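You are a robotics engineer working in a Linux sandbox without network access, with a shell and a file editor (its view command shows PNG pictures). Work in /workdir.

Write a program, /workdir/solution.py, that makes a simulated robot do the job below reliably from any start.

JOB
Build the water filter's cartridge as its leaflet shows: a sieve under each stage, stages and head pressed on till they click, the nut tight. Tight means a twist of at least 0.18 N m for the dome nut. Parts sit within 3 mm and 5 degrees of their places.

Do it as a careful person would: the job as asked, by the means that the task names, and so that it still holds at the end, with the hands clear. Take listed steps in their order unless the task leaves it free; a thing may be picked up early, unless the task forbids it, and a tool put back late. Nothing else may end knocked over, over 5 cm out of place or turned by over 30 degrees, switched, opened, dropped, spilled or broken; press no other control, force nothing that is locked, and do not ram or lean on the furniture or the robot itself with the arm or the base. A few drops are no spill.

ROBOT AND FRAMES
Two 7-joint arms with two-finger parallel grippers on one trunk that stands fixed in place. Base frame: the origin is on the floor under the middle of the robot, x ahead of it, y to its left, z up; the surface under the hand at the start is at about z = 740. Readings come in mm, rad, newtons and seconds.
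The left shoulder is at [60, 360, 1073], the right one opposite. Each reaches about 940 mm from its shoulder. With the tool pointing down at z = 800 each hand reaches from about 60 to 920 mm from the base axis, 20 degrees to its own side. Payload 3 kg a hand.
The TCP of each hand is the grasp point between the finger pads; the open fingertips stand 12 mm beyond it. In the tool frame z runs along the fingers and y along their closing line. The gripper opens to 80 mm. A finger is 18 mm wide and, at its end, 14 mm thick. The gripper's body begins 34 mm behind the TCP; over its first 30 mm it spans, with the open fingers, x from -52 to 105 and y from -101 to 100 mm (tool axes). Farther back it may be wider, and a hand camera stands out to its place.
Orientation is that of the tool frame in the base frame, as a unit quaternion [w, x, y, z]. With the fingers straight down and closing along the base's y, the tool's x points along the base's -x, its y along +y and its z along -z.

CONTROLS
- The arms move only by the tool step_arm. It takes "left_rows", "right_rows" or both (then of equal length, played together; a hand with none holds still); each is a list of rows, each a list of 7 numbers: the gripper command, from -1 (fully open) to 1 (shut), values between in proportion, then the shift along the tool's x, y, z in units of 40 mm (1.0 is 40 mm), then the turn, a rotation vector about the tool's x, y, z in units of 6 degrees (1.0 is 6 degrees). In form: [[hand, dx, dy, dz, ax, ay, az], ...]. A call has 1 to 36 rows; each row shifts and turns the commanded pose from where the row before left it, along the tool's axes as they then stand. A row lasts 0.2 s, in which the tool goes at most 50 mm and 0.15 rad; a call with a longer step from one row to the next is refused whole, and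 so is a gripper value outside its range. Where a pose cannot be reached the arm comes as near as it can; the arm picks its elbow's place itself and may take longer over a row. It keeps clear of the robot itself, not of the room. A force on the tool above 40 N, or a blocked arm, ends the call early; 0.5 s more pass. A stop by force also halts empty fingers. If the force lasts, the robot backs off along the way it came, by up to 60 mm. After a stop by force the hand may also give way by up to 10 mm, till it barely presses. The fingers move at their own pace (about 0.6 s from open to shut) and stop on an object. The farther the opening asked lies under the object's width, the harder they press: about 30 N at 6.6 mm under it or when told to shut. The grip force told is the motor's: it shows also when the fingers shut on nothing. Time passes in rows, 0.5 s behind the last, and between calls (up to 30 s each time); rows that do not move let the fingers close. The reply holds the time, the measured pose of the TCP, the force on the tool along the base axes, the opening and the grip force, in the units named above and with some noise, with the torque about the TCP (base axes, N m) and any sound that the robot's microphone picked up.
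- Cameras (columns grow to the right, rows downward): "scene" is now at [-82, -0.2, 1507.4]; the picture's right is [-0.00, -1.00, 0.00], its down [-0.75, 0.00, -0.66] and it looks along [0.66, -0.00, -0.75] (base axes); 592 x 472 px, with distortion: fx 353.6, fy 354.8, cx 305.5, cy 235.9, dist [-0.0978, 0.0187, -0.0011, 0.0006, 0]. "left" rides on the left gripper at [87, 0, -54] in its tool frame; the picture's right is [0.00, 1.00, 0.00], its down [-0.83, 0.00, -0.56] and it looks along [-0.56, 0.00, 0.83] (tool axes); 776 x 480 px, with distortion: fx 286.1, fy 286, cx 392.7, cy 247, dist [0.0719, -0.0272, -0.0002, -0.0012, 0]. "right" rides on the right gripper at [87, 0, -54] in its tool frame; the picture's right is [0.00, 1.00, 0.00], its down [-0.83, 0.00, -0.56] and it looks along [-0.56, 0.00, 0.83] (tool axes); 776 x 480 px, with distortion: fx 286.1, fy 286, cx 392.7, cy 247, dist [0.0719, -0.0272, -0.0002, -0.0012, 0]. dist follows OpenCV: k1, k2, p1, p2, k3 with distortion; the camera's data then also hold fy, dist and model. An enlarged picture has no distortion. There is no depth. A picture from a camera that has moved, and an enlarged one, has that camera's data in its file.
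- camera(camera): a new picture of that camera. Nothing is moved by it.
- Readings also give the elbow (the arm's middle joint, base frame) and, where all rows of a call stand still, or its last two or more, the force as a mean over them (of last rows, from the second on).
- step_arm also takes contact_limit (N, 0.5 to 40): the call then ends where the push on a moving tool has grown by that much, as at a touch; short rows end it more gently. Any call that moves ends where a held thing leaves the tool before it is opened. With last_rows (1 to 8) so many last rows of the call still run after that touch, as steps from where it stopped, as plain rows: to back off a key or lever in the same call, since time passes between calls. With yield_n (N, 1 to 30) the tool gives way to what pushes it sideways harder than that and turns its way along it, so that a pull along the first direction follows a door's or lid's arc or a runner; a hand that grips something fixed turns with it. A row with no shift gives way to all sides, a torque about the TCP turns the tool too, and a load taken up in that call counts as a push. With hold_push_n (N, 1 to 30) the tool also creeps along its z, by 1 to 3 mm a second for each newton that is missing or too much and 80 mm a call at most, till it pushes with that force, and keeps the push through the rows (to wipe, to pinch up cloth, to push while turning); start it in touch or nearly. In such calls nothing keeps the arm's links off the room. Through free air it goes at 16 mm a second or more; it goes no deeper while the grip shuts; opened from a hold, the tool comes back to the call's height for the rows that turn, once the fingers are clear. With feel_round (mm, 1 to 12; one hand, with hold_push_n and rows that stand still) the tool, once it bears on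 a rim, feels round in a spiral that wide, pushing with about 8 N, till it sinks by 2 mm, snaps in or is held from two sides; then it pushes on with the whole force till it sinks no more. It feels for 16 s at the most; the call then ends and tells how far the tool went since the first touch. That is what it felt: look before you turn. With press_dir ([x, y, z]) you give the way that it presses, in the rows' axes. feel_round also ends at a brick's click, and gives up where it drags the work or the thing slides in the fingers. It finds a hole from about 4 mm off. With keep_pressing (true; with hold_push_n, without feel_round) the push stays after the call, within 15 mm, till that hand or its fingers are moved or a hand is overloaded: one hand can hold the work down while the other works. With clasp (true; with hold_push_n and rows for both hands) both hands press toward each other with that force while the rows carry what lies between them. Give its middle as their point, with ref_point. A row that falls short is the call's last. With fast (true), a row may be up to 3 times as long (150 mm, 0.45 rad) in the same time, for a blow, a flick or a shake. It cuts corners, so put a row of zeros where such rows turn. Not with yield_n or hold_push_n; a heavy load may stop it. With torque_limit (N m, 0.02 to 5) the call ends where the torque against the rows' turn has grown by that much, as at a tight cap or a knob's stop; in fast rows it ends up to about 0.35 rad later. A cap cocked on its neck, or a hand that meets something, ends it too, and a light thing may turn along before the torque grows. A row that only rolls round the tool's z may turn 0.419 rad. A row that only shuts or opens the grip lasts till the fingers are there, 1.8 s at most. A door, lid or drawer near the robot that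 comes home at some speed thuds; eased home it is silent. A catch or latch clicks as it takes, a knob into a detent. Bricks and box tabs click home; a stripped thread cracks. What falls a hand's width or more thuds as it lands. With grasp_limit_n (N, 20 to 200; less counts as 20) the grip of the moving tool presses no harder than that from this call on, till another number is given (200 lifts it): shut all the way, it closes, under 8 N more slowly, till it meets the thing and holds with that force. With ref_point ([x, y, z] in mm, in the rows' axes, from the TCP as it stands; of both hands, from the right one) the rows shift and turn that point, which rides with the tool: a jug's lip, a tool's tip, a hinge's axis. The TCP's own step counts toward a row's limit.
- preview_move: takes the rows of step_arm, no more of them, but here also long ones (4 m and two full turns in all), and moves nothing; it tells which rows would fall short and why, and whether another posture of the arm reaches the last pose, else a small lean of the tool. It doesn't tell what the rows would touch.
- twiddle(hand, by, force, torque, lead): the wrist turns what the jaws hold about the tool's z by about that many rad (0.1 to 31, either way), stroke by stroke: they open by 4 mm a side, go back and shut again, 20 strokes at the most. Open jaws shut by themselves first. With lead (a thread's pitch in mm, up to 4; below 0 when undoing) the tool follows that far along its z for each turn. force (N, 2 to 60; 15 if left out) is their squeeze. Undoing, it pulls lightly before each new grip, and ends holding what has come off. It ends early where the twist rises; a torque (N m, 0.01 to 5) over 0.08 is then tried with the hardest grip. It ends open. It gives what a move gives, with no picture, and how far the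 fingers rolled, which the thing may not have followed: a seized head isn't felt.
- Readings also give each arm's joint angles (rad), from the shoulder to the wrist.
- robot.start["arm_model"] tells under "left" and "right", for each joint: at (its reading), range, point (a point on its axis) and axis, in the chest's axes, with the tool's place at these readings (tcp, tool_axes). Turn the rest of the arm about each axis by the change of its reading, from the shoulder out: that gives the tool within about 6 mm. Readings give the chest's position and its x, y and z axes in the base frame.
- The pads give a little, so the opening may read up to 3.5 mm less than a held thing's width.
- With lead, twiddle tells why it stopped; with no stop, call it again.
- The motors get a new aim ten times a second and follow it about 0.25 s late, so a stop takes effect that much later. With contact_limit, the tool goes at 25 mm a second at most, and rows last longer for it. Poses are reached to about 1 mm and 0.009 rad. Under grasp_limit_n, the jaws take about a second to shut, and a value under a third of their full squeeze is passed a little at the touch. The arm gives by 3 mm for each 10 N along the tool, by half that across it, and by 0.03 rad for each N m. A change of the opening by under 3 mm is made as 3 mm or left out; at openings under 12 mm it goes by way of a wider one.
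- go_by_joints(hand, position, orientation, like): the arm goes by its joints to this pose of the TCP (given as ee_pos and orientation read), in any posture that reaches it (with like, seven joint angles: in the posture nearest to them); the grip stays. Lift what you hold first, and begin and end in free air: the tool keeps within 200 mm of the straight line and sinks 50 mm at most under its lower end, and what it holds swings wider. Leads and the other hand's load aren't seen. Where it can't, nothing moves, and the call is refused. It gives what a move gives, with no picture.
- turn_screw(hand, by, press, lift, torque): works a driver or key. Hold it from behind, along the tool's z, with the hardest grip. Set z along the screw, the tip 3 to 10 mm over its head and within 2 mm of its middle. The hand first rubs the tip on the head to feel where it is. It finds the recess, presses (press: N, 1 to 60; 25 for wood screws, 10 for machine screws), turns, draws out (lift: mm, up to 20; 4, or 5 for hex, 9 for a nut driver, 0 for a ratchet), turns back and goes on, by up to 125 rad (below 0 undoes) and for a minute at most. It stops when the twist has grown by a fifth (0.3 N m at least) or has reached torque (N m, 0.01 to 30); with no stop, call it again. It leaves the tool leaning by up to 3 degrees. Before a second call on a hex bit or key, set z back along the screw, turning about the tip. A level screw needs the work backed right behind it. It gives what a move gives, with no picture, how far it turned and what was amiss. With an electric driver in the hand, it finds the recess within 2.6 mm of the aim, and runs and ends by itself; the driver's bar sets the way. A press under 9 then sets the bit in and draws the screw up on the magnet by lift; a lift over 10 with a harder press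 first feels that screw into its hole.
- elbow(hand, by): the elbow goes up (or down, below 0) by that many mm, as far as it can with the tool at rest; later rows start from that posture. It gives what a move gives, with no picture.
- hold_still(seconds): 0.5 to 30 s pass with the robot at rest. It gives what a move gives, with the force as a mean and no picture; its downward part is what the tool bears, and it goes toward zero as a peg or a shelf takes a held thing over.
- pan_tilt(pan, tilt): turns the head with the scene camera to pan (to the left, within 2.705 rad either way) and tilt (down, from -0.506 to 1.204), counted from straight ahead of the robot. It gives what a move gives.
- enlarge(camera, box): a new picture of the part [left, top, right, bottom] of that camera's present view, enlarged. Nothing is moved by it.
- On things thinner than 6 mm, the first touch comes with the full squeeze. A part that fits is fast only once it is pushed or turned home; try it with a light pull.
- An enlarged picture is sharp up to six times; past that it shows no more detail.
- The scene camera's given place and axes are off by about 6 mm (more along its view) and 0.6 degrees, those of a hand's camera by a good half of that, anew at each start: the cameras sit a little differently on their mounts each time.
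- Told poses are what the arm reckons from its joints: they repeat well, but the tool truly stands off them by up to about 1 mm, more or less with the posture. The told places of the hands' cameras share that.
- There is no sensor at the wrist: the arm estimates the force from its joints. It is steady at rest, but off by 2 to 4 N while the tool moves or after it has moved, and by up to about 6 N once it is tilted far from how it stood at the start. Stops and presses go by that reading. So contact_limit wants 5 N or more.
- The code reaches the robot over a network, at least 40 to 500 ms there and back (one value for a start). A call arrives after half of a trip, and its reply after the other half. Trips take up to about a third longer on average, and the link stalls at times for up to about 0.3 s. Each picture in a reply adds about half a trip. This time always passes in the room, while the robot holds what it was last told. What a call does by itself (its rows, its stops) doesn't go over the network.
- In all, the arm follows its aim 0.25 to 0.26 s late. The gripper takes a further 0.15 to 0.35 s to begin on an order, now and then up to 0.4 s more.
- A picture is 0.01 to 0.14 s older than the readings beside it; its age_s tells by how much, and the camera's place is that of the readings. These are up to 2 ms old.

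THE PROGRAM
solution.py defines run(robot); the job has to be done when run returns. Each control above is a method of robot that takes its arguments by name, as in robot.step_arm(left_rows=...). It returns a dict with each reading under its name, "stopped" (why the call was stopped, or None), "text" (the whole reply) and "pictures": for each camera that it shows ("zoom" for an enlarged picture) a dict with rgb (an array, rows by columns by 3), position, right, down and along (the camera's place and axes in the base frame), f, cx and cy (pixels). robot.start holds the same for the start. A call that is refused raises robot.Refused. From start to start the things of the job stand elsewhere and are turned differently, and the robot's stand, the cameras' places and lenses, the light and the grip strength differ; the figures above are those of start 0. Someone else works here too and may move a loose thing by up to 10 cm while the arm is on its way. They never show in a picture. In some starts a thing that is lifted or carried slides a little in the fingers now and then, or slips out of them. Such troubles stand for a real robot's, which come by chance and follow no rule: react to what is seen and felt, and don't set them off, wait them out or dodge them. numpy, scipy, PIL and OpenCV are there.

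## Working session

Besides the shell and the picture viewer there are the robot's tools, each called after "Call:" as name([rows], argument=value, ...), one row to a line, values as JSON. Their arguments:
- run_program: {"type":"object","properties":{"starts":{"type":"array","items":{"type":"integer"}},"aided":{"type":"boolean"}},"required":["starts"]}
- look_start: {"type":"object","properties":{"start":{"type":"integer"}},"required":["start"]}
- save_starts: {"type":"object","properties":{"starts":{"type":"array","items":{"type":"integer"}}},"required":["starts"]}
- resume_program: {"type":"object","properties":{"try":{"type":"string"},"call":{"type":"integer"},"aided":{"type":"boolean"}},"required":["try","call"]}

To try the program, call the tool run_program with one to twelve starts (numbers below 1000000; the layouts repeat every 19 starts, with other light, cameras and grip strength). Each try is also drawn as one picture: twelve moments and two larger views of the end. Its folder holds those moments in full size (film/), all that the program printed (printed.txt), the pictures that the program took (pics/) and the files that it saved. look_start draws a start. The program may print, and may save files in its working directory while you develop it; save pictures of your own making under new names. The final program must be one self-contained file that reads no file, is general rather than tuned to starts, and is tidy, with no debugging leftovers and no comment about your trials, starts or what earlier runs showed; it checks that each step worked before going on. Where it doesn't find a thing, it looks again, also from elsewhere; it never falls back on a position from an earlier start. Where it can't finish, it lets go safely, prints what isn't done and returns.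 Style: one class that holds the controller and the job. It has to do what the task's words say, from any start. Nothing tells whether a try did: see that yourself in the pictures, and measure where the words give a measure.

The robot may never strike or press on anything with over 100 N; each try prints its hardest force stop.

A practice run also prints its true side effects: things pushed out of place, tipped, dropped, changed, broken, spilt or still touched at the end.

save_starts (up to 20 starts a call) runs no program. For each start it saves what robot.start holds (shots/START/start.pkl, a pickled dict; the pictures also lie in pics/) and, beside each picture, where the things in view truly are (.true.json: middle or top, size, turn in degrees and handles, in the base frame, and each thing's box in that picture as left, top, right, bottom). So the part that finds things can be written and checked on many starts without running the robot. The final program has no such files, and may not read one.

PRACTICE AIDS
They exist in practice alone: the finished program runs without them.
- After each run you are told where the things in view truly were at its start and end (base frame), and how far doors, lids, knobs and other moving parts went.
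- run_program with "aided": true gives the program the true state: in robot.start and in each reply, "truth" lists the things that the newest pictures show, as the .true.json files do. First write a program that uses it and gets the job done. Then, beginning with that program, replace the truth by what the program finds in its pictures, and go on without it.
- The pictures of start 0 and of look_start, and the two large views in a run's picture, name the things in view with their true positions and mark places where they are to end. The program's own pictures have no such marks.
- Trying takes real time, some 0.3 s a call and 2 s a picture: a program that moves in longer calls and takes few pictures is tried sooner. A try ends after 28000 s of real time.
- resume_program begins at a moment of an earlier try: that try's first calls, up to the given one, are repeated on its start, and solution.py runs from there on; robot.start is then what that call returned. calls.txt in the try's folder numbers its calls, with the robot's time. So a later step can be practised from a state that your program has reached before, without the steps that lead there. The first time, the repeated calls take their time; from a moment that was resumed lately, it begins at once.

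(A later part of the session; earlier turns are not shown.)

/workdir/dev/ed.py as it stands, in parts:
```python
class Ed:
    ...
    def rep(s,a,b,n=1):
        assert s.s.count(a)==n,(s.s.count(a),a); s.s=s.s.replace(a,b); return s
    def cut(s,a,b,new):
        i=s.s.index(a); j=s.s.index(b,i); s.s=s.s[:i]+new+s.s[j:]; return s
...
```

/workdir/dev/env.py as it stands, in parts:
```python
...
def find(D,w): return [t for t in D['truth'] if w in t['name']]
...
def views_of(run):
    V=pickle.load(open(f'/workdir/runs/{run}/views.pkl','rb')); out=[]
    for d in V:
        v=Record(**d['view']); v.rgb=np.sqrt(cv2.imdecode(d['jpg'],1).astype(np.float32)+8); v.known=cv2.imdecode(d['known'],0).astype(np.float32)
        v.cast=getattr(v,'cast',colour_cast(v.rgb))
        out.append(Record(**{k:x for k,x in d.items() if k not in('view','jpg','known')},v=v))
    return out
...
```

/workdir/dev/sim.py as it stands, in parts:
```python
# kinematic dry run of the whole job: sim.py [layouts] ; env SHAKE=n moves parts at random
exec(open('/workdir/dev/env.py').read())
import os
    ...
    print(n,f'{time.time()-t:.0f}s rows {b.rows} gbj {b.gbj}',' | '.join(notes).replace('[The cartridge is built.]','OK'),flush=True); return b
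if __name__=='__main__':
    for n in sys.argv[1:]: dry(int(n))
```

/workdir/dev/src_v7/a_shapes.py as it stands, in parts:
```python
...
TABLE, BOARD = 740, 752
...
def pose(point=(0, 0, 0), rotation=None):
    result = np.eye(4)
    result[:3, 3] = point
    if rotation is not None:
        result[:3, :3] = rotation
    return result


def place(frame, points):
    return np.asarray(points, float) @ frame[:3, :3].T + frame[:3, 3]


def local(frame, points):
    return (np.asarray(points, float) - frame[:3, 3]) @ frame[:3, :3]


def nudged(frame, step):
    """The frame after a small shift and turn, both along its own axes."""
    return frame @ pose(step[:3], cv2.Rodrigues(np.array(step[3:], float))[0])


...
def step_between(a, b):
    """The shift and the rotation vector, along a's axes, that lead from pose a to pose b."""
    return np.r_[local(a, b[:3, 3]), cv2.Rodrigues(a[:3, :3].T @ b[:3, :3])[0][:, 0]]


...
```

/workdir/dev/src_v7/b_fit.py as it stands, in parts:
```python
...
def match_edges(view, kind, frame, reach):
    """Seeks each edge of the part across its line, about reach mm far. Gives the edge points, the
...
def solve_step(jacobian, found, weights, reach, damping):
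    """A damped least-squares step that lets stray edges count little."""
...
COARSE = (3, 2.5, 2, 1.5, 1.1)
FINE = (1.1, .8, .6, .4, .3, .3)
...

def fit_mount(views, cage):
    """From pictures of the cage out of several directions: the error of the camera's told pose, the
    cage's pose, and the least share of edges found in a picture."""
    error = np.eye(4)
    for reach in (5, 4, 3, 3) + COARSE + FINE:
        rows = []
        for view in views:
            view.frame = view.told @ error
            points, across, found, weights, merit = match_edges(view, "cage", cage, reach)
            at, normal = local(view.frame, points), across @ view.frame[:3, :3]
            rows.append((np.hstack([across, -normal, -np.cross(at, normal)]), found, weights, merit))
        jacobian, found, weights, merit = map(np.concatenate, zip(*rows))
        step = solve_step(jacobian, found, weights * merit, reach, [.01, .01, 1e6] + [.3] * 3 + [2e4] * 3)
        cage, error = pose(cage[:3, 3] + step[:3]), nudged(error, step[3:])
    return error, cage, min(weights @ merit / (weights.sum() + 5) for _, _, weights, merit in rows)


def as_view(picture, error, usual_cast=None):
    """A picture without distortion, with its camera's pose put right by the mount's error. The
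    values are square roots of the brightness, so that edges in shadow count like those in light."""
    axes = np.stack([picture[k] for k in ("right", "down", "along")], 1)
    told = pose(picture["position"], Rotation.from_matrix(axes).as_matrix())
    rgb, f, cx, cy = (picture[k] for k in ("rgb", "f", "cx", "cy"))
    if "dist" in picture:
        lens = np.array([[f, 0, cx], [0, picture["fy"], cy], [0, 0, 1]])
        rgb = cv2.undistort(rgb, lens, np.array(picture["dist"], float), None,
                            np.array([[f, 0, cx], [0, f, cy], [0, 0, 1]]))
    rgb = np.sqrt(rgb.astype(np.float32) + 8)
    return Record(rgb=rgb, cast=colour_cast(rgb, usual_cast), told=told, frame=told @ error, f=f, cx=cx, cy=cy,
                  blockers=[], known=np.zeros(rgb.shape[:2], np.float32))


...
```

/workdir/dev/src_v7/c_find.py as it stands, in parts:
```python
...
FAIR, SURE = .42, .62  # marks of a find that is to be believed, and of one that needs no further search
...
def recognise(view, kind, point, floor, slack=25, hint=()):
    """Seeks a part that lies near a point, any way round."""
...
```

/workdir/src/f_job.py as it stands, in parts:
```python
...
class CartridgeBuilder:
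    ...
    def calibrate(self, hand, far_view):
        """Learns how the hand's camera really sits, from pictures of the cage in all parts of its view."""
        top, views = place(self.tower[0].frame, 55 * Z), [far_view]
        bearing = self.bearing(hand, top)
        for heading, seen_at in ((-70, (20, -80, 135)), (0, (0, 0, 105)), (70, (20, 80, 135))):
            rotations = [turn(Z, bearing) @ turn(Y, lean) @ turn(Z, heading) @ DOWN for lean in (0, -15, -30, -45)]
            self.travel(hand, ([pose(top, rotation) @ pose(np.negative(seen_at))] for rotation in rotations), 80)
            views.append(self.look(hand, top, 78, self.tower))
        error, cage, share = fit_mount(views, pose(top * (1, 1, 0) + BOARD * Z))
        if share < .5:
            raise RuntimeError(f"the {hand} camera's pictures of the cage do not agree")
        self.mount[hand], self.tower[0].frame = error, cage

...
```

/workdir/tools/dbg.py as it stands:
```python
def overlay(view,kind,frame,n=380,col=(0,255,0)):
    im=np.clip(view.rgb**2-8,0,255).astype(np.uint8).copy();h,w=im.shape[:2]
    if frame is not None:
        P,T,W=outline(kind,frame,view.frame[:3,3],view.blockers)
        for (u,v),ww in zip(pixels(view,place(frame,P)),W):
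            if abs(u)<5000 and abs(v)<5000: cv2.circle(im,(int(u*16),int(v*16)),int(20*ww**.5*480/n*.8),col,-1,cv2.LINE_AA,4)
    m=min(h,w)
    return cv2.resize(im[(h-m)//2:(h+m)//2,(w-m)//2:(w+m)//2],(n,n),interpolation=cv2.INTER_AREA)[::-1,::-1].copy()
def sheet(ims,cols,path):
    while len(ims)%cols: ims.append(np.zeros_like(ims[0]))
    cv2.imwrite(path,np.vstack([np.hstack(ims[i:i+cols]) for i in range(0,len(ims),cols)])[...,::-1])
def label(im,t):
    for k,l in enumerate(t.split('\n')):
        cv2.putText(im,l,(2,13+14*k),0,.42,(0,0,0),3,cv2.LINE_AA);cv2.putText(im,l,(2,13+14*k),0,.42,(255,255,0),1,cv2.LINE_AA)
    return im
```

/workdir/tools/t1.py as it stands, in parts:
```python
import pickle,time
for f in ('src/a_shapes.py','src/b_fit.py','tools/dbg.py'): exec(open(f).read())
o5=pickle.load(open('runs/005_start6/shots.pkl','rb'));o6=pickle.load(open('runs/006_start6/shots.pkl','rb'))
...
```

View /tmp/a.png

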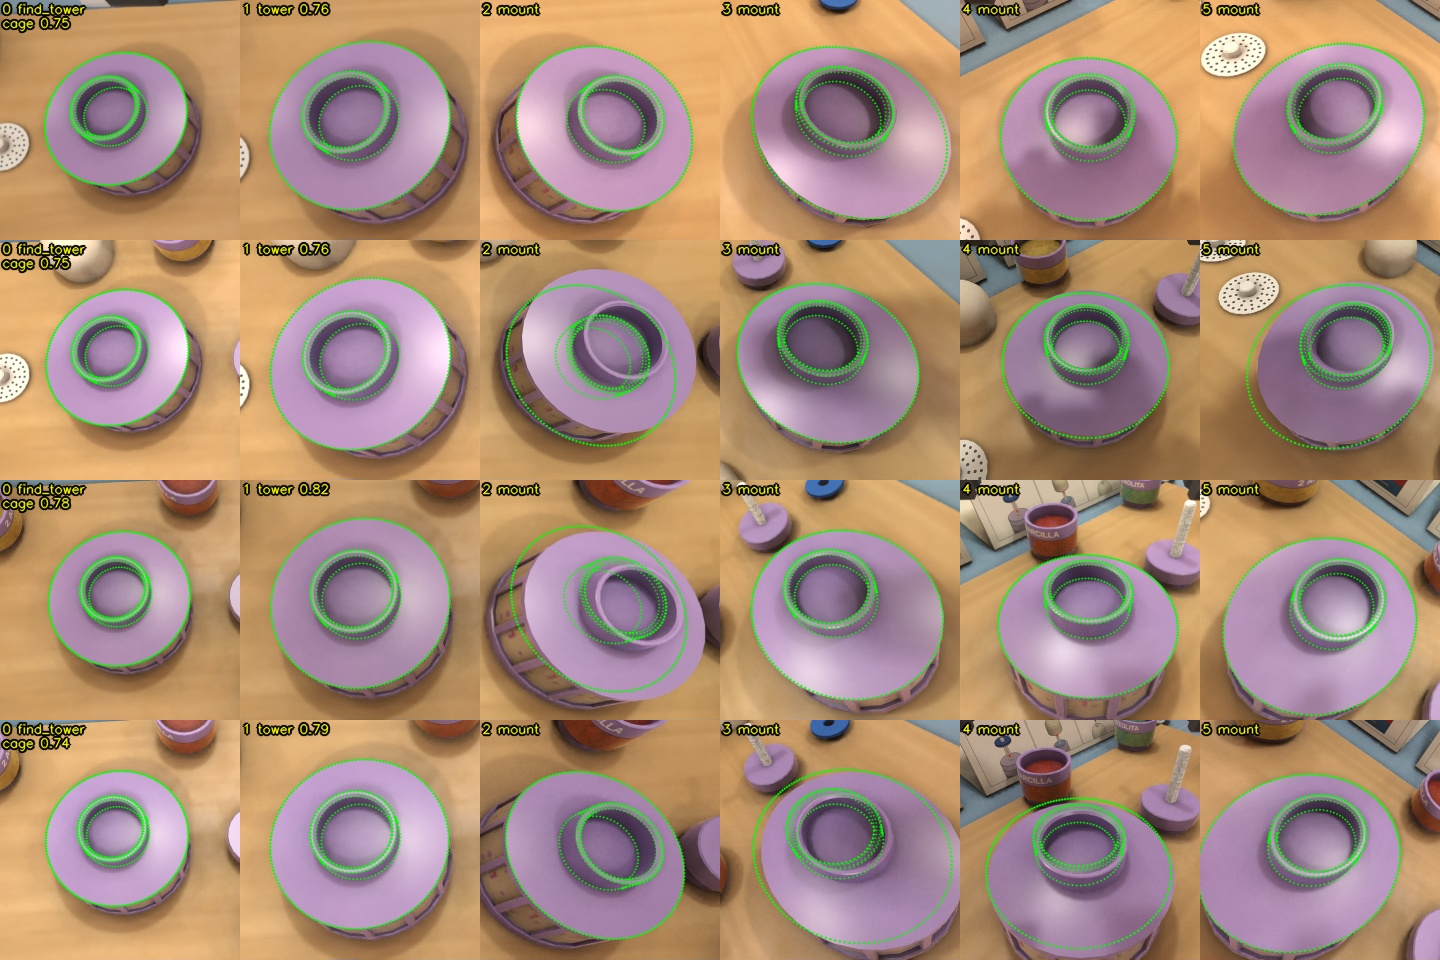

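```bash
cd /workdir && cat > /tmp/t7.py <<'E'
exec(open('/workdir/dev/env.py').read())
import os
from scipy.optimize import least_squares
def rough(views,cage):
    top=place(cage,50*Z); floor=lambda p:BOARD
    finds=[recognise(v,'cage',top,floor) for v in views]
    seen=[local(v.frame,place(f.frame,50*Z)) for v,f in zip(views,finds)]
    def misses(x):
        return np.r_[np.ravel([place(nudged(v.told,x[2:]),at)-top-(*x[:2],0) for v,at in zip(views,seen)]),x[2:]*np.repeat((.1,60),3)]
    r=least_squares(misses,np.zeros(8)); x=r.x
    return nudged(np.eye(4),x[2:]),pose((*x[:2],0))@cage,[round(f.mark,2) for f in finds],r.fun[:12]
def fit2(views,cage,error,reaches):
    for reach in reaches:
        rows = []
        for view in views:
            view.frame = view.told @ error
            points, across, found, weights, merit = match_edges(view, "cage", cage, reach)
            at, normal = local(view.frame, points), across @ view.frame[:3, :3]
            rows.append((np.hstack([across, -normal, -np.cross(at, normal)]), found, weights, merit))
        jacobian, found, weights, merit = map(np.concatenate, zip(*rows))
        step = solve_step(jacobian, found, weights * merit, reach, [.01, .01, 1e6] + [.3] * 3 + [2e4] * 3)
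        cage, error = pose(cage[:3, 3] + step[:3]), nudged(error, step[3:])
    return error, cage, np.array([weights @ merit / (weights.sum() + 5) for _, _, weights, merit in rows])
def sh(e): return f'{e[:3,3].round(1)} {np.degrees(step_between(np.eye(4),e)[3:]).round(2)}'
if __name__=='__main__':
  for run in sys.argv[1:]:
    V=[v for v in views_of(run) if v.tag=='mount'][:4]
    views=[v.v for v in V]; cage=V[0].frame
    for v in views: v.frame=v.told
    t=time.time(); e,c,m,res=rough(views,cage); print(run,sh(e),c[:2,3],m,res.round(1),f'{time.time()-t:.1f}s')
    for R in (COARSE+FINE,COARSE[2:]+FINE):
        e2,c2,s=fit2(views,c,e,R); print('    ',sh(e2),c2[:2,3],s)
E
OMP_NUM_THREADS=1 python3 /tmp/t7.py 033_start245 033_start125 033_start192 033_start127 030_start135 033_start188 033_start207| sed 's/np.float64//g'; for r in runs/0{24,25,26,28,30,33}_*; do echo $r $(grep -E "\] mount" $r/log.txt | tail -2 | sed 's/.*mount//' | tr '\n' '|'); done
```

```text
033_start245 [ 6.7 -3.1  1.6] [-0.    0.1   0.16] [704.05 -47.88] [(0.8), (0.78), (0.75), (0.78)] [ 0.1 -0.  -0.1 -0.   0.1  0.2  0.  -0.1 -0.1 -0.1  0.   0. ] 13.6s
     [ 6.8 -3.1  1.7] [0.01 0.08 0.15] [704.03 -47.86] [0.81 0.79 0.75 0.78]
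     [ 6.8 -3.1  1.7] [0.01 0.08 0.15] [704.03 -47.86] [0.81 0.79 0.75 0.78]
033_start125 [ 3.4 -3.3 -1.4] [0.34 0.43 0.09] [667.59 -63.61] [(0.73), (0.75), (0.72), (0.75)] [-0.1  0.4  0.4 -0.   0.  -0.1  0.1 -0.4 -0.1  0.1 -0.  -0. ] 12.3s
     [ 3.5 -3.2 -1.5] [0.33 0.42 0.1 ] [667.62 -63.61] [0.8  0.75 0.71 0.78]
     [ 3.5 -3.2 -1.5] [0.33 0.42 0.1 ] [667.62 -63.61] [0.8  0.75 0.71 0.78]
033_start192 [0.8 4.3 5.2] [-0.09  0.32 -0.11] [ 678.02 -175.59] [(0.75), (0.75), (0.73), (0.78)] [-0.4  0.9  0.6 -0.  -0.2 -0.3 -0.1 -0.3  0.   0.5 -0.4  0.2] 13.1s
     [1.3 4.6 5. ] [-0.01  0.26 -0.19] [ 678.17 -175.76] [0.76 0.73 0.69 0.78]
     [1.3 4.6 5. ] [-0.01  0.26 -0.19] [ 678.17 -175.76] [0.76 0.73 0.69 0.78]
033_start127 [5.8 1.2 4.1] [-0.05 -0.21 -0.03] [687.01  10.76] [(0.78), (0.8), (0.76), (0.79)] [ 0.1 -0.  -0.1  0.1  0.3 -0.   0.1 -0.4  0.2 -0.3  0.1 -0.1] 11.7s
     [5.6 1.5 4.3] [-0.   -0.19 -0.01] [686.96  10.91] [0.79 0.8  0.41 0.79]
     [5.6 1.5 4.3] [-0.   -0.19 -0.01] [686.96  10.91] [0.79 0.8  0.41 0.79]
030_start135 [1.8 1.6 5.5] [-0.13 -0.35  0.17] [ 677.8  -175.17] [(0.77), (0.76), (0.76), (0.79)] [ 0.3 -0.8 -0.6  0.1  0.2  0.4 -0.2  0.4 -0.  -0.3  0.3 -0.2] 11.9s
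     [1.5 2.2 5.7] [ 0.02 -0.32  0.12] [ 677.56 -175.11] [0.8  0.77 0.75 0.81]
     [1.5 2.2 5.7] [ 0.02 -0.32  0.12] [ 677.56 -175.11] [0.8  0.77 0.75 0.81]
033_start188 [-0.   0.5 -1.5] [-0.16  0.27 -0.06] [704.03 -47.86] [(0.74), (0.77), (0.74), (0.76)] [-0.2  0.2  0.2 -0.  -0.   0.   0.  -0.1  0.1  0.2 -0.1 -0.2] 11.5s
     [ 0.1  0.2 -1.5] [-0.23  0.25 -0.04] [704.15 -47.91] [0.77 0.78 0.74 0.77]
     [ 0.1  0.2 -1.5] [-0.23  0.25 -0.04] [704.15 -47.91] [0.77 0.78 0.74 0.77]
033_start207 [ 2.4  3.7 -4.7] [-0.02  0.15 -0.1 ] [704.43 -46.6 ] [(0.76), (0.72), (0.73), (0.74)] [-0.   0.1  0.1 -0.  -0.  -0.1  0.1 -0.  -0.3 -0.  -0.   0.2] 12.4s
     [ 2.4  3.8 -4.8] [ 0.01  0.16 -0.12] [704.39 -46.56] [0.77 0.74 0.75 0.74]
     [ 2.4  3.8 -4.8] [ 0.01  0.16 -0.12] [704.39 -46.56] [0.77 0.74 0.75 0.74]
runs/024_start38
runs/024_start40 [ 1.3 -3.1 -5.9] [0.24, -0.06, 0.27] [ 677.6 -176.6 752. ] 0.75| [-0.9 0.5 -1.4] [-0.03, -0.11, 0.39] [ 677.8 -175.1 752. ] 0.72|
runs/024_start43 [ 8.2 0.5 -2.2] [0.27, -0.08, -0.3] [609.5 9. 752. ] 0.79| [1.3 1.1 3.6] [-0.1, 0.21, 0.06] [609.7 9.4 752. ] 0.71|
runs/024_start46 [3.6 3.1 2.9] [0.19, -0.13, -0.05] [672. 62. 752.] 0.76| [ 0.8 -1.3 -0.4] [0.16, -0.29, 0.22] [672.4 61.9 752. ] 0.78|
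runs/024_start51
runs/024_start56 [0.7 3.9 1.4] [0.39, -0.09, 0.08] [684.6 -50.6 752. ] 0.75| [-1.3 1. -1.4] [0.08, -0.09, -0.13] [685. -50.6 752. ] 0.74|
runs/025_start57 [ 0.2 -2. -1.1] [-0.15, 0.03, -0.31] [654. 26.9 752. ] 0.75| [-3.1 0.3 -1.6] [-0.12, 0.35, -0.29] [654.9 27. 752. ] 0.71|
runs/025_start58 [ 2.1 -1.2 2.2] [0.09, -0.42, -0.14] [663.6 -85.1 752. ] 0.76| [-0.4 2.6 0.3] [-0.08, -0.38, -0.27] [663.6 -84.8 752. ] 0.68|
runs/025_start60 [ 2.1 -1.6 5.8] [0.27, 0.02, 0.07] [651.2 37.8 752. ] 0.8| [ 3.2 -0.8 -1.5] [0.01, 0.29, 0.75] [652.6 37.4 752. ] 0.63|
runs/025_start61 [-1.6 1.3 0.9] [-0.04, 0.33, 0.1] [645.6 -64.8 752. ] 0.79| [ 1.1 -3.6 -5.6] [-0.01, -0.27, -0.25] [645.1 -65.3 752. ] 0.58|
runs/025_start62 [-1.2 3. -5.5] [0.1, -0.12, -0.02] [609.4 9.7 752. ] 0.68| [-0.2 3.3 3.2] [-0.08, -0.18, -0.39] [609.6 9.1 752. ] 0.72|
runs/025_start63 [-0.7 1.4 6.8] [-0.03, -0.15, -0.0] [635.8 -38.5 752. ] 0.79| [-1.4 2.5 -0.6] [-0.29, 0.15, 0.16] [636.3 -39.7 752. ] 0.73|
runs/025_start64 [ 1. 2.6 -4.2] [0.18, -0.04, 0.04] [651.3 -41.3 752. ] 0.76| [ 1.2 4.7 -5. ] [0.18, 0.04, 0.01] [650.9 -41. 752. ] 0.75|
runs/025_start65 [ 2.5 -2.3 4.1] [0.37, 0.04, -0.01] [673.6 62.9 752. ] 0.74| [ 2.5 4. -10.7] [0.16, -0.06, -0.39] [673. 62.7 752. ] 0.65|
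runs/025_start66 [1.4 0.4 2.9] [-0.03, -0.25, 0.2] [ 693.6 -132.6 752. ] 0.76| [-1.9 2.2 -7.3] [-0.13, -0.04, -0.13] [ 693.6 -132.3 752. ] 0.75|
runs/025_start67 [ 3.5 -3.1 4.5] [-0.16, 0.1, -0.39] [632.1 14.3 752. ] 0.8| [-0.1 2.3 -6.2] [-0.11, 0.31, 0.02] [631.8 14.4 752. ] 0.76|
runs/025_start68 [ 0.6 -1.4 -0.2] [0.04, -0.33, 0.19] [667.4 -63.9 752. ] 0.75| [ 1.9 -1.1 3.4] [0.13, 0.12, 0.08] [667.5 -63.3 752. ] 0.75|
runs/025_start70 [ 0.3 0.4 -0.7] [-0.15, -0.61, 0.18] [685.3 10.2 752. ] 0.72| [1.8 0.3 0.6] [0.07, -0.41, -0.11] [685.7 10.3 752. ] 0.78|
runs/026_start77 [-0.4 -0.7 1.7] [0.16, 0.33, -0.73] [662.5 -85.6 752. ] 0.75| [ 3. -2.1 3.1] [0.26, -0.08, 0.04] [662.9 -84.7 752. ] 0.76|
runs/026_start78 [2.7 4.4 3.3] [0.17, 0.33, -0.07] [ 678.2 -174.3 752. ] 0.67| [-0.6 2.4 1.6] [0.16, 0.2, -0.0] [ 677.5 -174.5 752. ] 0.76|
runs/026_start81 [1.7 1.6 5.2] [0.06, 0.03, -0.0] [609.1 9.3 752. ] 0.75| [ 2.6 -0. 3.4] [-0.15, 0.0, 0.23] [609.7 9. 752. ] 0.74|
runs/026_start82 [ 0.6 -1.9 -2.1] [0.07, 0.14, -0.03] [635.5 -39.2 752. ] 0.69| [-4. -4.1 0.6] [-0.1, 0.28, 0.01] [635.5 -38.9 752. ] 0.73|
runs/026_start87 [ 1.8 -1.2 3.7] [0.09, -0.0, -0.12] [667.3 -64.3 752. ] 0.79| [ 1.6 3. -6.3] [-0.35, 0.34, -0.14] [667.1 -63.7 752. ] 0.7|
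runs/026_start88 [ 1.2 -2.4 10. ] [0.25, -0.25, -0.31] [676.8 -86.7 752. ] 0.71| [-2.2 0.3 5.2] [-0.02, -0.32, -0.32] [677.1 -86.9 752. ] 0.73|
runs/026_start89 [ 4.9 0.6 -4.2] [-0.23, -0.13, 0.09] [686.6 10.9 752. ] 0.74| [ 2.4 -1.4 -2.9] [-0.16, 0.1, -0.02] [685.7 10.1 752. ] 0.76|
runs/026_start90 [ 1.6 -1.6 0.5] [-0.11, 0.37, -0.39] [628.5 9.1 752. ] 0.76| [ 4.8 0.8 -5.6] [0.2, 0.41, -0.39] [628.8 9. 752. ] 0.66|
runs/026_start91 [-0.5 -0.7 3.4] [0.37, -0.3, 0.1] [681.6 -17.8 752. ] 0.74| [-2. 1.5 10.5] [-0.08, 0.07, -0.12] [681.4 -17.8 752. ] 0.69|
runs/026_start92 [0.1 1.2 3.4] [0.5, 0.34, 0.29] [611.4 -59.7 752. ] 0.79| [-2.4 1.5 0.2] [0.12, -0.1, -0.46] [611.8 -59.5 752. ] 0.78|
runs/026_start93 [2. 3.8 5.4] [0.12, -0.38, -0.07] [704.8 -46.9 752. ] 0.71| [2.2 0.3 1.4] [0.1, -0.28, -0.0] [704.3 -47.1 752. ] 0.76|
runs/026_start94 [ 1.8 -3.7 9.8] [-0.11, 0.06, 0.07] [685.2 -50.2 752. ] 0.76| [ 1.1 -0.2 -3.8] [-0.06, -0.26, -0.13] [684.9 -51. 752. ] 0.75|
runs/028_start1000 [3.1 2. 3.1] [-0.01, -0.16, -0.08] [677.2 -86.6 752. ] 0.75| [ 2. -2.6 -2.6] [0.06, -0.2, -0.13] [676.5 -87. 752. ] 0.75|
runs/028_start1003 [-1.2 0.2 5.4] [0.04, 0.09, -0.44] [681.8 -17.3 752. ] 0.74| [ 3.8 4.7 -2.3] [0.01, -0.41, -0.17] [681.2 -16.7 752. ] 0.78|
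runs/028_start1004 [3.6 0. 3.2] [-0.35, 0.11, 0.09] [611.1 -59. 752. ] 0.76| [ 2.4 -1.5 -5.3] [-0.66, -0.19, -0.22] [611.3 -59. 752. ] 0.76|
runs/028_start1008 [ 2.6 -0.7 -6.4] [-0.22, -0.13, 0.2] [662.9 -85.8 752. ] 0.72| [-0.5 -0.8 7.7] [-0.17, -0.19, -0.04] [662.9 -84.5 752. ] 0.73|
runs/028_start1011 [ 3.7 3. -0.3] [0.19, 0.01, -0.06] [645.8 -63.5 752. ] 0.71| [2. 2.4 3. ] [0.09, -0.27, 0.1] [645.4 -64.4 752. ] 0.73|
runs/028_start1012 [ 1.5 -0.5 5.1] [0.23, 0.09, 0.16] [610. 8.7 752. ] 0.79| [ 0. 1.6 -2.7] [0.09, -0.26, -0.4] [609.3 9.3 752. ] 0.72|
runs/028_start1013 [5. 2.7 3.3] [-0.03, -0.07, -0.14] [635.7 -38.7 752. ] 0.8| [-5.1 1.3 2.3] [0.02, 0.22, -0.36] [635.6 -38.5 752. ] 0.75|
runs/028_start1018 [-0.4 -1. 0.9] [-0.09, 0.07, 0.08] [667.3 -63.9 752. ] 0.79| [ 0.3 1.3 -6.2] [-0.09, -0.01, 0.25] [667.1 -63.7 752. ] 0.76|
runs/028_start102 [-3.1 5.2 -3.8] [0.2, -0.02, 0.29] [651.1 -40.7 752. ] 0.75| [ 3.6 -1.4 -5.5] [0.07, -0.42, 0.37] [651.2 -40.9 752. ] 0.56|
runs/028_start112 [-0.6 -2.3 -4.9] [0.01, -0.06, -0.16] [704.5 -47.2 752. ] 0.76| [-4.1 2.3 3. ] [0.03, 0.32, 0.14] [704.8 -47.6 752. ] 0.72|
runs/028_start98 [-0.4 0.7 -1.7] [-0.26, -0.07, -0.27] [651.5 37.9 752. ] 0.77| [-0.4 2.6 7.8] [0.17, 0.06, 0.31] [651.7 37.1 752. ] 0.77|
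runs/028_start99 [-0.7 -3.6 -2.2] [-0.8, 0.03, 0.29] [645.2 -65.5 752. ] 0.69| [ 0.6 -1.8 -3.3] [-0.21, -0.0, -0.28] [645.6 -65.1 752. ] 0.75|
runs/030_start116 [0.1 2.5 9.6] [-0.1, 0.26, -0.04] [ 677.7 -173.4 752. ] 0.71| [ 0.3 2.1 -1. ] [-0.35, 0.34, -0.38] [ 677.6 -174.6 752. ] 0.8|
runs/030_start124 [ 1.4 0.5 -0.9] [0.27, 0.16, -0.1] [632.1 13.6 752. ] 0.78| [3.2 2.7 4.2] [0.06, -0.37, 0.15] [632.2 14. 752. ] 0.76|
runs/030_start131 [2. 1.7 0.3] [-0.13, 0.23, 0.22] [704.7 -47.3 752. ] 0.72| [-0.6 -0.7 2.5] [-0.09, 0.08, -0.23] [704.5 -47.4 752. ] 0.74|
runs/030_start135 [1.7 2.1 5.8] [-0.05, -0.36, 0.12] [ 677.8 -175.1 752. ] 0.77| [ 1. -3.8 1.3] [0.39, 0.54, 0.23] [ 678.1 -175.4 752. ] 0.77|
runs/030_start150 [ 0.1 -1.2 4. ] [-0.66, -0.4, 0.35] [704.8 -45.4 752. ] 0.73| [-1.9 -0.3 -1.1] [-0.17, 0.0, 0.21] [704.5 -46.7 752. ] 0.75|
runs/030_start169 [ 1.5 -2. -0.8] [0.41, -0.06, 0.18] [704.1 -47.2 752. ] 0.77| [-2.4 0.4 -9.6] [0.22, -0.26, 0.22] [703.5 -47.5 752. ] 0.73|
runs/033_start118 [2.5 0.4 1.4] [-0.23, -0.11, -0.39] [644.7 -65.2 752. ] 0.75| [-1.3 -2.3 -6.9] [-0.12, 0.1, -0.44] [645.2 -64.4 752. ] 0.73|
runs/033_start125 [ 7.5 -10.4 -1.4] [-1.82, -1.11, 0.23] [666.1 -63.2 752. ] 0.27| [ 7.3 -10.6 -1.4] [-1.87, -1.09, 0.25] [666.1 -63.2 752. ] 0.26|
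runs/033_start127 [5.8 1.5 4.3] [0.01, -0.27, -0.05] [687. 10.9 752. ] 0.51| [-0.4 2.1 3.7] [-0.04, -0.18, -0.23] [685.8 9.6 752. ] 0.78|
runs/033_start132 [ 0.3 -3.1 5.7] [-0.27, -0.17, -0.25] [684.6 -50.8 752. ] 0.76| [ 2.9 -0.3 0.6] [0.09, 0.1, 0.36] [685.2 -50.5 752. ] 0.75|
runs/033_start154 [-0.9 -3. 3.7] [-0.33, 0.31, -0.1] [ 677. -174.8 752. ] 0.75| [ 1.4 -1.5 1.1] [-0.13, 0.45, 0.37] [ 677.7 -174.7 752. ] 0.81|
runs/033_start173 [-2.8 3.9 3.7] [-0.19, 0.21, 0.07] [ 677.9 -174.3 752. ] 0.79| [ 2.6 -1.2 9.5] [-0.22, 0.18, -0.4] [ 677.2 -174.7 752. ] 0.79|
runs/033_start188 [ 0.1 0.2 -1.5] [-0.23, 0.25, -0.03] [704.2 -47.9 752. ] 0.77| [ 2.7 2.8 -4.3] [-0.39, -0.04, -0.12] [704.2 -47.7 752. ] 0.7|
runs/033_start192 [1.1 4.6 5.2] [-0.02, 0.27, -0.2] [ 678.3 -175.9 752. ] 0.72| [-1. -2.3 -1.8] [-0.2, -0.28, 0.11] [ 677.8 -174.9 752. ] 0.77|
runs/033_start207 [ 2.4 3.8 -4.9] [0.01, 0.16, -0.12] [704.4 -46.5 752. ] 0.76| [-2. 1. -2.7] [0.11, -0.04, 0.39] [704.2 -47.2 752. ] 0.77|
runs/033_start226 [3.4 4.8 0.5] [0.13, 0.29, 0.01] [704.3 -47.6 752. ] 0.71| [ 1.8 -0.7 1.9] [0.17, -0.19, -0.17] [704.5 -47.5 752. ] 0.79|
runs/033_start245 [ 7.2 -0.2 2. ] [0.6, -0.13, -0.48] [704.4 -49.2 752. ] 0.25| [ 6.5 -1.8 1.7] [0.25, 0.02, -0.17] [704.3 -48.9 752. ] 0.26|
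runs/033_start264 [ 2.6 2. -0.4] [0.36, -0.3, 0.12] [704.3 -47.4 752. ] 0.74| [ 2.6 2.5 -8.8] [0.01, 0.01, 0.31] [704.4 -47.4 752. ] 0.76|
```

```bash
cd /workdir && python3 - <<'E'
exec(open('/workdir/dev/ed.py').read())
with Ed('src/b_fit.py') as e:
    e.cut('def fit_mount(','def as_view(','''def fit_mount(views, cages):
    """From pictures of the cage out of several directions, and where it seems to stand in each: the error
    of the camera's told pose, the cage's true pose, and by how many mm the pictures still disagree."""
    edges = []
    for view, cage in zip(views, cages):
        points, across, found, weights, merit = match_edges(view, "cage", cage, FINE[-1])
        edges.append((local(cage, points), across @ view.frame[:3, :3], found, weights * merit))
    error, cage = np.eye(4), pose(cages[0][:3, 3] * (1, 1, 0) + BOARD * Z)
    for reach in (30, 10, 3, 3, 3):
        rows = []
        for view, (points, across, found, weights) in zip(views, edges):
            view.frame = view.told @ error
            at = local(view.frame, place(cage, points))
            jacobian = np.hstack([across @ view.frame[:3, :3].T, -across, -np.cross(at, across)])
            rows.append((jacobian, found - np.sum(at * across, 1), weights))
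        jacobian, misses, weights = map(np.concatenate, zip(*rows))
        step = solve_step(jacobian, misses, weights, reach, [.01, .01, 1e6] + [.3] * 3 + [2e4] * 3)
        cage, error = pose(cage[:3, 3] + step[:3]), nudged(error, step[3:])
    return error, cage, np.average(abs(misses), weights=weights + 1e-9)


''')
with Ed('src/f_job.py') as e:
    e.rep('''        error, cage, share = fit_mount(views, pose(top * (1, 1, 0) + BOARD * Z))
        if share < .5:
''','''        finds = [recognise(view, "cage", top, self.floor) for view in views]
        error, cage, discord = fit_mount(views, [find.frame for find in finds])
        if min(find.mark for find in finds) < FAIR or discord > 1:
''')
E
grep -n "def as_view" -B6 src/b_fit.py; cat > /tmp/t8.py <<'E'
exec(open('/workdir/dev/env.py').read())
def sh(e): return np.r_[e[:3,3],np.degrees(step_between(np.eye(4),e)[3:])]
for run in sys.argv[1:]:
    A=[v for v in views_of(run) if v.tag=='mount']
    for V in (A[:4],A[-4:]):
        if not V: continue
        views=[v.v for v in V]; cage=V[0].frame; old=np.linalg.inv(views[0].told)@views[0].frame
        for v in views: v.frame=v.told
        finds=[recognise(v,'cage',place(cage,55*Z),lambda p:BOARD) for v in views]
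        e,c,d=fit_mount(views,[f.frame for f in finds])
        P=np.array([[0,45,95],[0,0,170.]])
        print(run,sh(e),'d',(place(e,P)-place(old,P)).ravel().round(1),c[:3,3].round(1),round(d,2),min(round(f.mark,2) for f in finds),flush=True)
E
R=$(ls runs | grep -E '^0(28|30|33)_'); A=$(echo $R | cut -d' ' -f1-15); B=$(echo $R | cut -d' ' -f16-)
(OMP_NUM_THREADS=1 python3 /tmp/t8.py $A > /tmp/o1 2>&1 & OMP_NUM_THREADS=1 python3 /tmp/t8.py $B > /tmp/o2 2>&1; wait); cat /tmp/o1 /tmp/o2
```

```text
106-        jacobian, misses, weights = map(np.concatenate, zip(*rows))
107-        step = solve_step(jacobian, misses, weights, reach, [.01, .01, 1e6] + [.3] * 3 + [2e4] * 3)
108-        cage, error = pose(cage[:3, 3] + step[:3]), nudged(error, step[3:])
109-    return error, cage, np.average(abs(misses), weights=weights + 1e-9)
110-
111-
112:def as_view(picture, error, usual_cast=None):
028_start1000 [ 3.06  2.04  3.1  -0.01 -0.16 -0.08] d [-0.  0.  0. -0.  0.  0.] [677.2 -86.6 752. ] 0.11 0.74
028_start1000 [ 2.   -2.62 -2.58  0.06 -0.2  -0.13] d [-0.  0.  0. -0.  0.  0.] [676.6 -87.  752. ] 0.1 0.75
028_start1003 [-1.18  0.13  5.46  0.03  0.09 -0.44] d [-0. -0.  0. -0. -0.  0.] [681.8 -17.3 752. ] 0.12 0.7
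028_start1003 [ 3.75  4.8  -2.22  0.03 -0.39 -0.15] d [-0.1  0.   0.1 -0.   0.   0.1] [681.2 -16.6 752. ] 0.11 0.73
028_start1004 [ 3.68  0.17  3.22 -0.32  0.1   0.06] d [0.1 0.1 0.1 0.  0.  0. ] [611.1 -59.  752. ] 0.11 0.72
028_start1004 [ 2.32 -1.22 -5.26 -0.6  -0.18 -0.18] d [-0.1  0.1  0.1 -0.   0.1  0.1] [611.2 -59.  752. ] 0.12 0.7
028_start1008 [ 2.65 -0.72 -6.36 -0.22 -0.14  0.2 ] d [ 0. -0.  0.  0. -0.  0.] [662.9 -85.8 752. ] 0.12 0.72
028_start1008 [-0.53 -0.81  7.65 -0.18 -0.2  -0.06] d [-0. -0. -0. -0. -0. -0.] [662.9 -84.5 752. ] 0.13 0.74
028_start1011 [ 3.66  2.89 -0.25  0.16  0.   -0.04] d [-0.  -0.1  0.  -0.  -0.   0. ] [645.8 -63.5 752. ] 0.12 0.7
028_start1011 [ 1.99  2.43  3.01  0.1  -0.28  0.12] d [-0.  0.  0.  0. -0. -0.] [645.3 -64.4 752. ] 0.12 0.73
028_start1012 [ 1.53 -0.53  5.07  0.22  0.09  0.16] d [ 0. -0. -0.  0. -0. -0.] [610.    8.7 752. ] 0.11 0.76
028_start1012 [ 0.02  1.42 -2.76  0.05 -0.26 -0.42] d [-0.  -0.1 -0.  -0.  -0.  -0. ] [609.3   9.3 752. ] 0.13 0.71
028_start1013 [ 4.94  2.7   3.29 -0.04 -0.07 -0.13] d [-0. -0. -0. -0.  0. -0.] [635.7 -38.7 752. ] 0.1 0.8
028_start1013 [-5.09  1.25  2.33  0.02  0.22 -0.36] d [ 0. -0.  0.  0. -0.  0.] [635.6 -38.5 752. ] 0.1 0.76
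028_start1018 [-0.33 -0.94  0.92 -0.08  0.06  0.07] d [0. 0. 0. 0. 0. 0.] [667.2 -63.9 752. ] 0.1 0.77
028_start1018 [ 0.24  1.37 -6.15 -0.08 -0.01  0.26] d [-0.  0.  0.  0.  0.  0.] [667.1 -63.7 752. ] 0.12 0.73
028_start102 [-3.06  5.2  -3.78  0.21 -0.03  0.28] d [0. 0. 0. 0. 0. 0.] [651.1 -40.8 752. ] 0.11 0.74
028_start102 [ 3.48 -1.52 -5.44  0.06 -0.41  0.34] d [-0.  -0.1  0.  -0.  -0.1  0. ] [651.1 -40.9 752. ] 0.23 0.73
028_start112 [-0.6  -2.28 -4.84  0.02 -0.06 -0.17] d [ 0. -0.  0. -0. -0.  0.] [704.5 -47.2 752. ] 0.11 0.75
028_start112 [-4.11  2.35  3.    0.05  0.34  0.16] d [-0.  -0.   0.1 -0.  -0.   0. ] [704.8 -47.6 752. ] 0.14 0.75
028_start98 [-0.39  0.71 -1.68 -0.26 -0.08 -0.28] d [ 0.  0.  0.  0. -0.  0.] [651.5  37.9 752. ] 0.12 0.76
028_start98 [-0.4   2.65  7.8   0.18  0.06  0.31] d [ 0.  0.  0.  0. -0.  0.] [651.7  37.1 752. ] 0.1 0.74
028_start99 [-0.73 -3.31 -2.21 -0.72  0.02  0.24] d [ 0.   0.2  0.1 -0.   0.1  0. ] [645.1 -65.6 752. ] 0.16 0.66
028_start99 [ 0.52 -1.76 -3.3  -0.2   0.01 -0.27] d [-0.  0.  0. -0.  0.  0.] [645.6 -65.1 752. ] 0.1 0.75
030_start116 [ 0.17  2.59  9.68 -0.08  0.26 -0.05] d [0.  0.  0.1 0.  0.  0. ] [ 677.7 -173.4  752. ] 0.11 0.62
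030_start116 [ 0.38  2.05 -0.92 -0.36  0.34 -0.39] d [ 0. -0.  0.  0.  0.  0.] [ 677.6 -174.6  752. ] 0.11 0.76
030_start124 [ 1.37  0.52 -0.92  0.27  0.16 -0.1 ] d [ 0. -0.  0. -0. -0.  0.] [632.1  13.6 752. ] 0.1 0.75
030_start124 [ 3.17  2.76  4.19  0.08 -0.37  0.17] d [-0.  0.  0.  0.  0.  0.] [632.1  14.  752. ] 0.11 0.76
030_start131 [ 2.1   1.71  0.33 -0.13  0.22  0.22] d [0.  0.  0.1 0.  0.  0.1] [704.7 -47.3 752. ] 0.13 0.71
030_start131 [-0.58 -0.73  2.52 -0.1   0.08 -0.23] d [ 0. -0.  0.  0. -0.  0.] [704.5 -47.4 752. ] 0.11 0.73
030_start135 [ 1.63  1.6   6.02 -0.09 -0.35  0.15] d [ 3.   1.2 -0.3  3.2  1.1 -0.4] [ 677.8 -175.2  752. ] 0.3 0.2
030_start135 [ 1.07 -3.98  1.22  0.34  0.53  0.17] d [ 0.1 -0.1 -0.1  0.  -0.  -0. ] [ 678.1 -175.4  752. ] 0.11 0.66
030_start150 [ 0.07 -1.06  3.96 -0.64 -0.41  0.34] d [-0.   0.1  0.  -0.   0.   0. ] [704.8 -45.4 752. ] 0.14 0.7
030_start150 [-1.92 -0.25 -1.08 -0.17  0.01  0.22] d [-0. -0.  0.  0. -0.  0.] [704.5 -46.7 752. ] 0.12 0.78
030_start169 [ 1.51 -2.02 -0.7   0.4  -0.07  0.18] d [ 0.  -0.   0.1  0.  -0.   0.1] [704.1 -47.2 752. ] 0.11 0.75
030_start169 [-2.33  0.33 -9.56  0.21 -0.27  0.21] d [ 0. -0.  0.  0. -0.  0.] [703.5 -47.5 752. ] 0.13 0.7
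033_start118 [ 2.53  0.41  1.41 -0.22 -0.11 -0.4 ] d [-0.  0.  0. -0. -0.  0.] [644.7 -65.2 752. ] 0.12 0.74
033_start118 [-1.36 -2.34 -6.9  -0.12  0.1  -0.44] d [-0. -0.  0. -0. -0.  0.] [645.2 -64.4 752. ] 0.11 0.72
033_start125 [ 3.57 -3.26 -1.44  0.33  0.41  0.09] d [-1.3  3.   1.1  0.7  0.6 -0.4] [667.6 -63.6 752. ] 0.13 0.72
033_start125 [ 3.73 -3.89 -1.56  0.2   0.38  0.04] d [-1.   3.3  1.5  0.8  0.6 -0.1] [667.7 -63.6 752. ] 0.11 0.72
033_start127 [ 6.22  1.28  4.67 -0.02 -0.3  -0.09] d [ 0.4 -0.2  0.3  0.2 -0.2  0.3] [687.1  10.7 752. ] 0.19 0.76
033_start127 [-0.38  2.1   3.69 -0.05 -0.18 -0.24] d [ 0.  0. -0.  0.  0. -0.] [685.7   9.6 752. ] 0.11 0.78
033_start132 [ 0.34 -3.03  5.71 -0.26 -0.17 -0.26] d [ 0.   0.   0.1 -0.   0.   0. ] [684.6 -50.8 752. ] 0.11 0.71
033_start132 [ 2.86 -0.32  0.65  0.09  0.1   0.36] d [ 0. -0.  0.  0. -0.  0.] [685.2 -50.5 752. ] 0.11 0.71
033_start154 [-0.92 -2.85  3.69 -0.29  0.31 -0.12] d [0.  0.1 0.  0.  0.  0. ] [ 677.  -174.8  752. ] 0.12 0.69
033_start154 [ 1.45 -1.51  1.08 -0.14  0.44  0.34] d [ 0.1 -0.  -0.   0.  -0.   0. ] [ 677.7 -174.7  752. ] 0.1 0.72
033_start173 [-2.74  3.94  3.72 -0.18  0.2   0.06] d [0. 0. 0. 0. 0. 0.] [ 677.9 -174.3  752. ] 0.1 0.77
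033_start173 [ 2.55 -1.23  9.55 -0.23  0.19 -0.4 ] d [-0. -0.  0. -0. -0.  0.] [ 677.2 -174.7  752. ] 0.1 0.71
033_start188 [ 0.14  0.27 -1.48 -0.22  0.25 -0.05] d [0. 0. 0. 0. 0. 0.] [704.1 -47.9 752. ] 0.11 0.74
033_start188 [ 2.72  2.77 -4.26 -0.4  -0.03 -0.13] d [-0.  0.  0. -0.  0.  0.] [704.2 -47.7 752. ] 0.12 0.7
033_start192 [ 1.33  4.53  5.01 -0.03  0.26 -0.18] d [-1.8 -0.5 -0.1 -0.9 -0.1  0.1] [ 678.2 -175.8  752. ] 0.13 0.73
033_start192 [-1.05 -2.31 -1.78 -0.19 -0.27  0.12] d [-0.  0.  0. -0.  0.  0.] [ 677.8 -174.9  752. ] 0.1 0.76
033_start207 [ 2.41  3.8  -4.79  0.    0.16 -0.12] d [ 0.  -0.   0.1 -0.  -0.   0.1] [704.4 -46.6 752. ] 0.11 0.72
033_start207 [-1.99  1.04 -2.69  0.11 -0.03  0.4 ] d [-0.  -0.   0.1 -0.  -0.   0.1] [704.2 -47.1 752. ] 0.12 0.73
033_start226 [3.47 4.77 0.51 0.13 0.28 0.01] d [0.  0.  0.1 0.  0.  0.1] [704.3 -47.7 752. ] 0.13 0.67
033_start226 [ 1.83 -0.74  1.96  0.17 -0.19 -0.16] d [-0. -0.  0. -0. -0.  0.] [704.5 -47.5 752. ] 0.1 0.75
033_start245 [ 6.84 -3.04  1.68  0.01  0.08  0.15] d [-0.3 -1.5 -0.7  0.3 -0.9 -0.3] [704.  -47.9 752. ] 0.1 0.75
033_start245 [ 6.67 -3.6   1.88 -0.14  0.14  0.21] d [ 0.1 -1.3 -0.2  0.6 -0.7  0.1] [704.1 -47.9 752. ] 0.14 0.76
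033_start264 [ 2.63  1.95 -0.33  0.35 -0.3   0.13] d [-0.  -0.   0.  -0.  -0.   0.1] [704.4 -47.4 752. ] 0.11 0.68
033_start264 [ 2.6   2.42 -8.81  0.    0.01  0.31] d [ 0. -0.  0.  0. -0.  0.] [704.4 -47.4 752. ] 0.1 0.66
```

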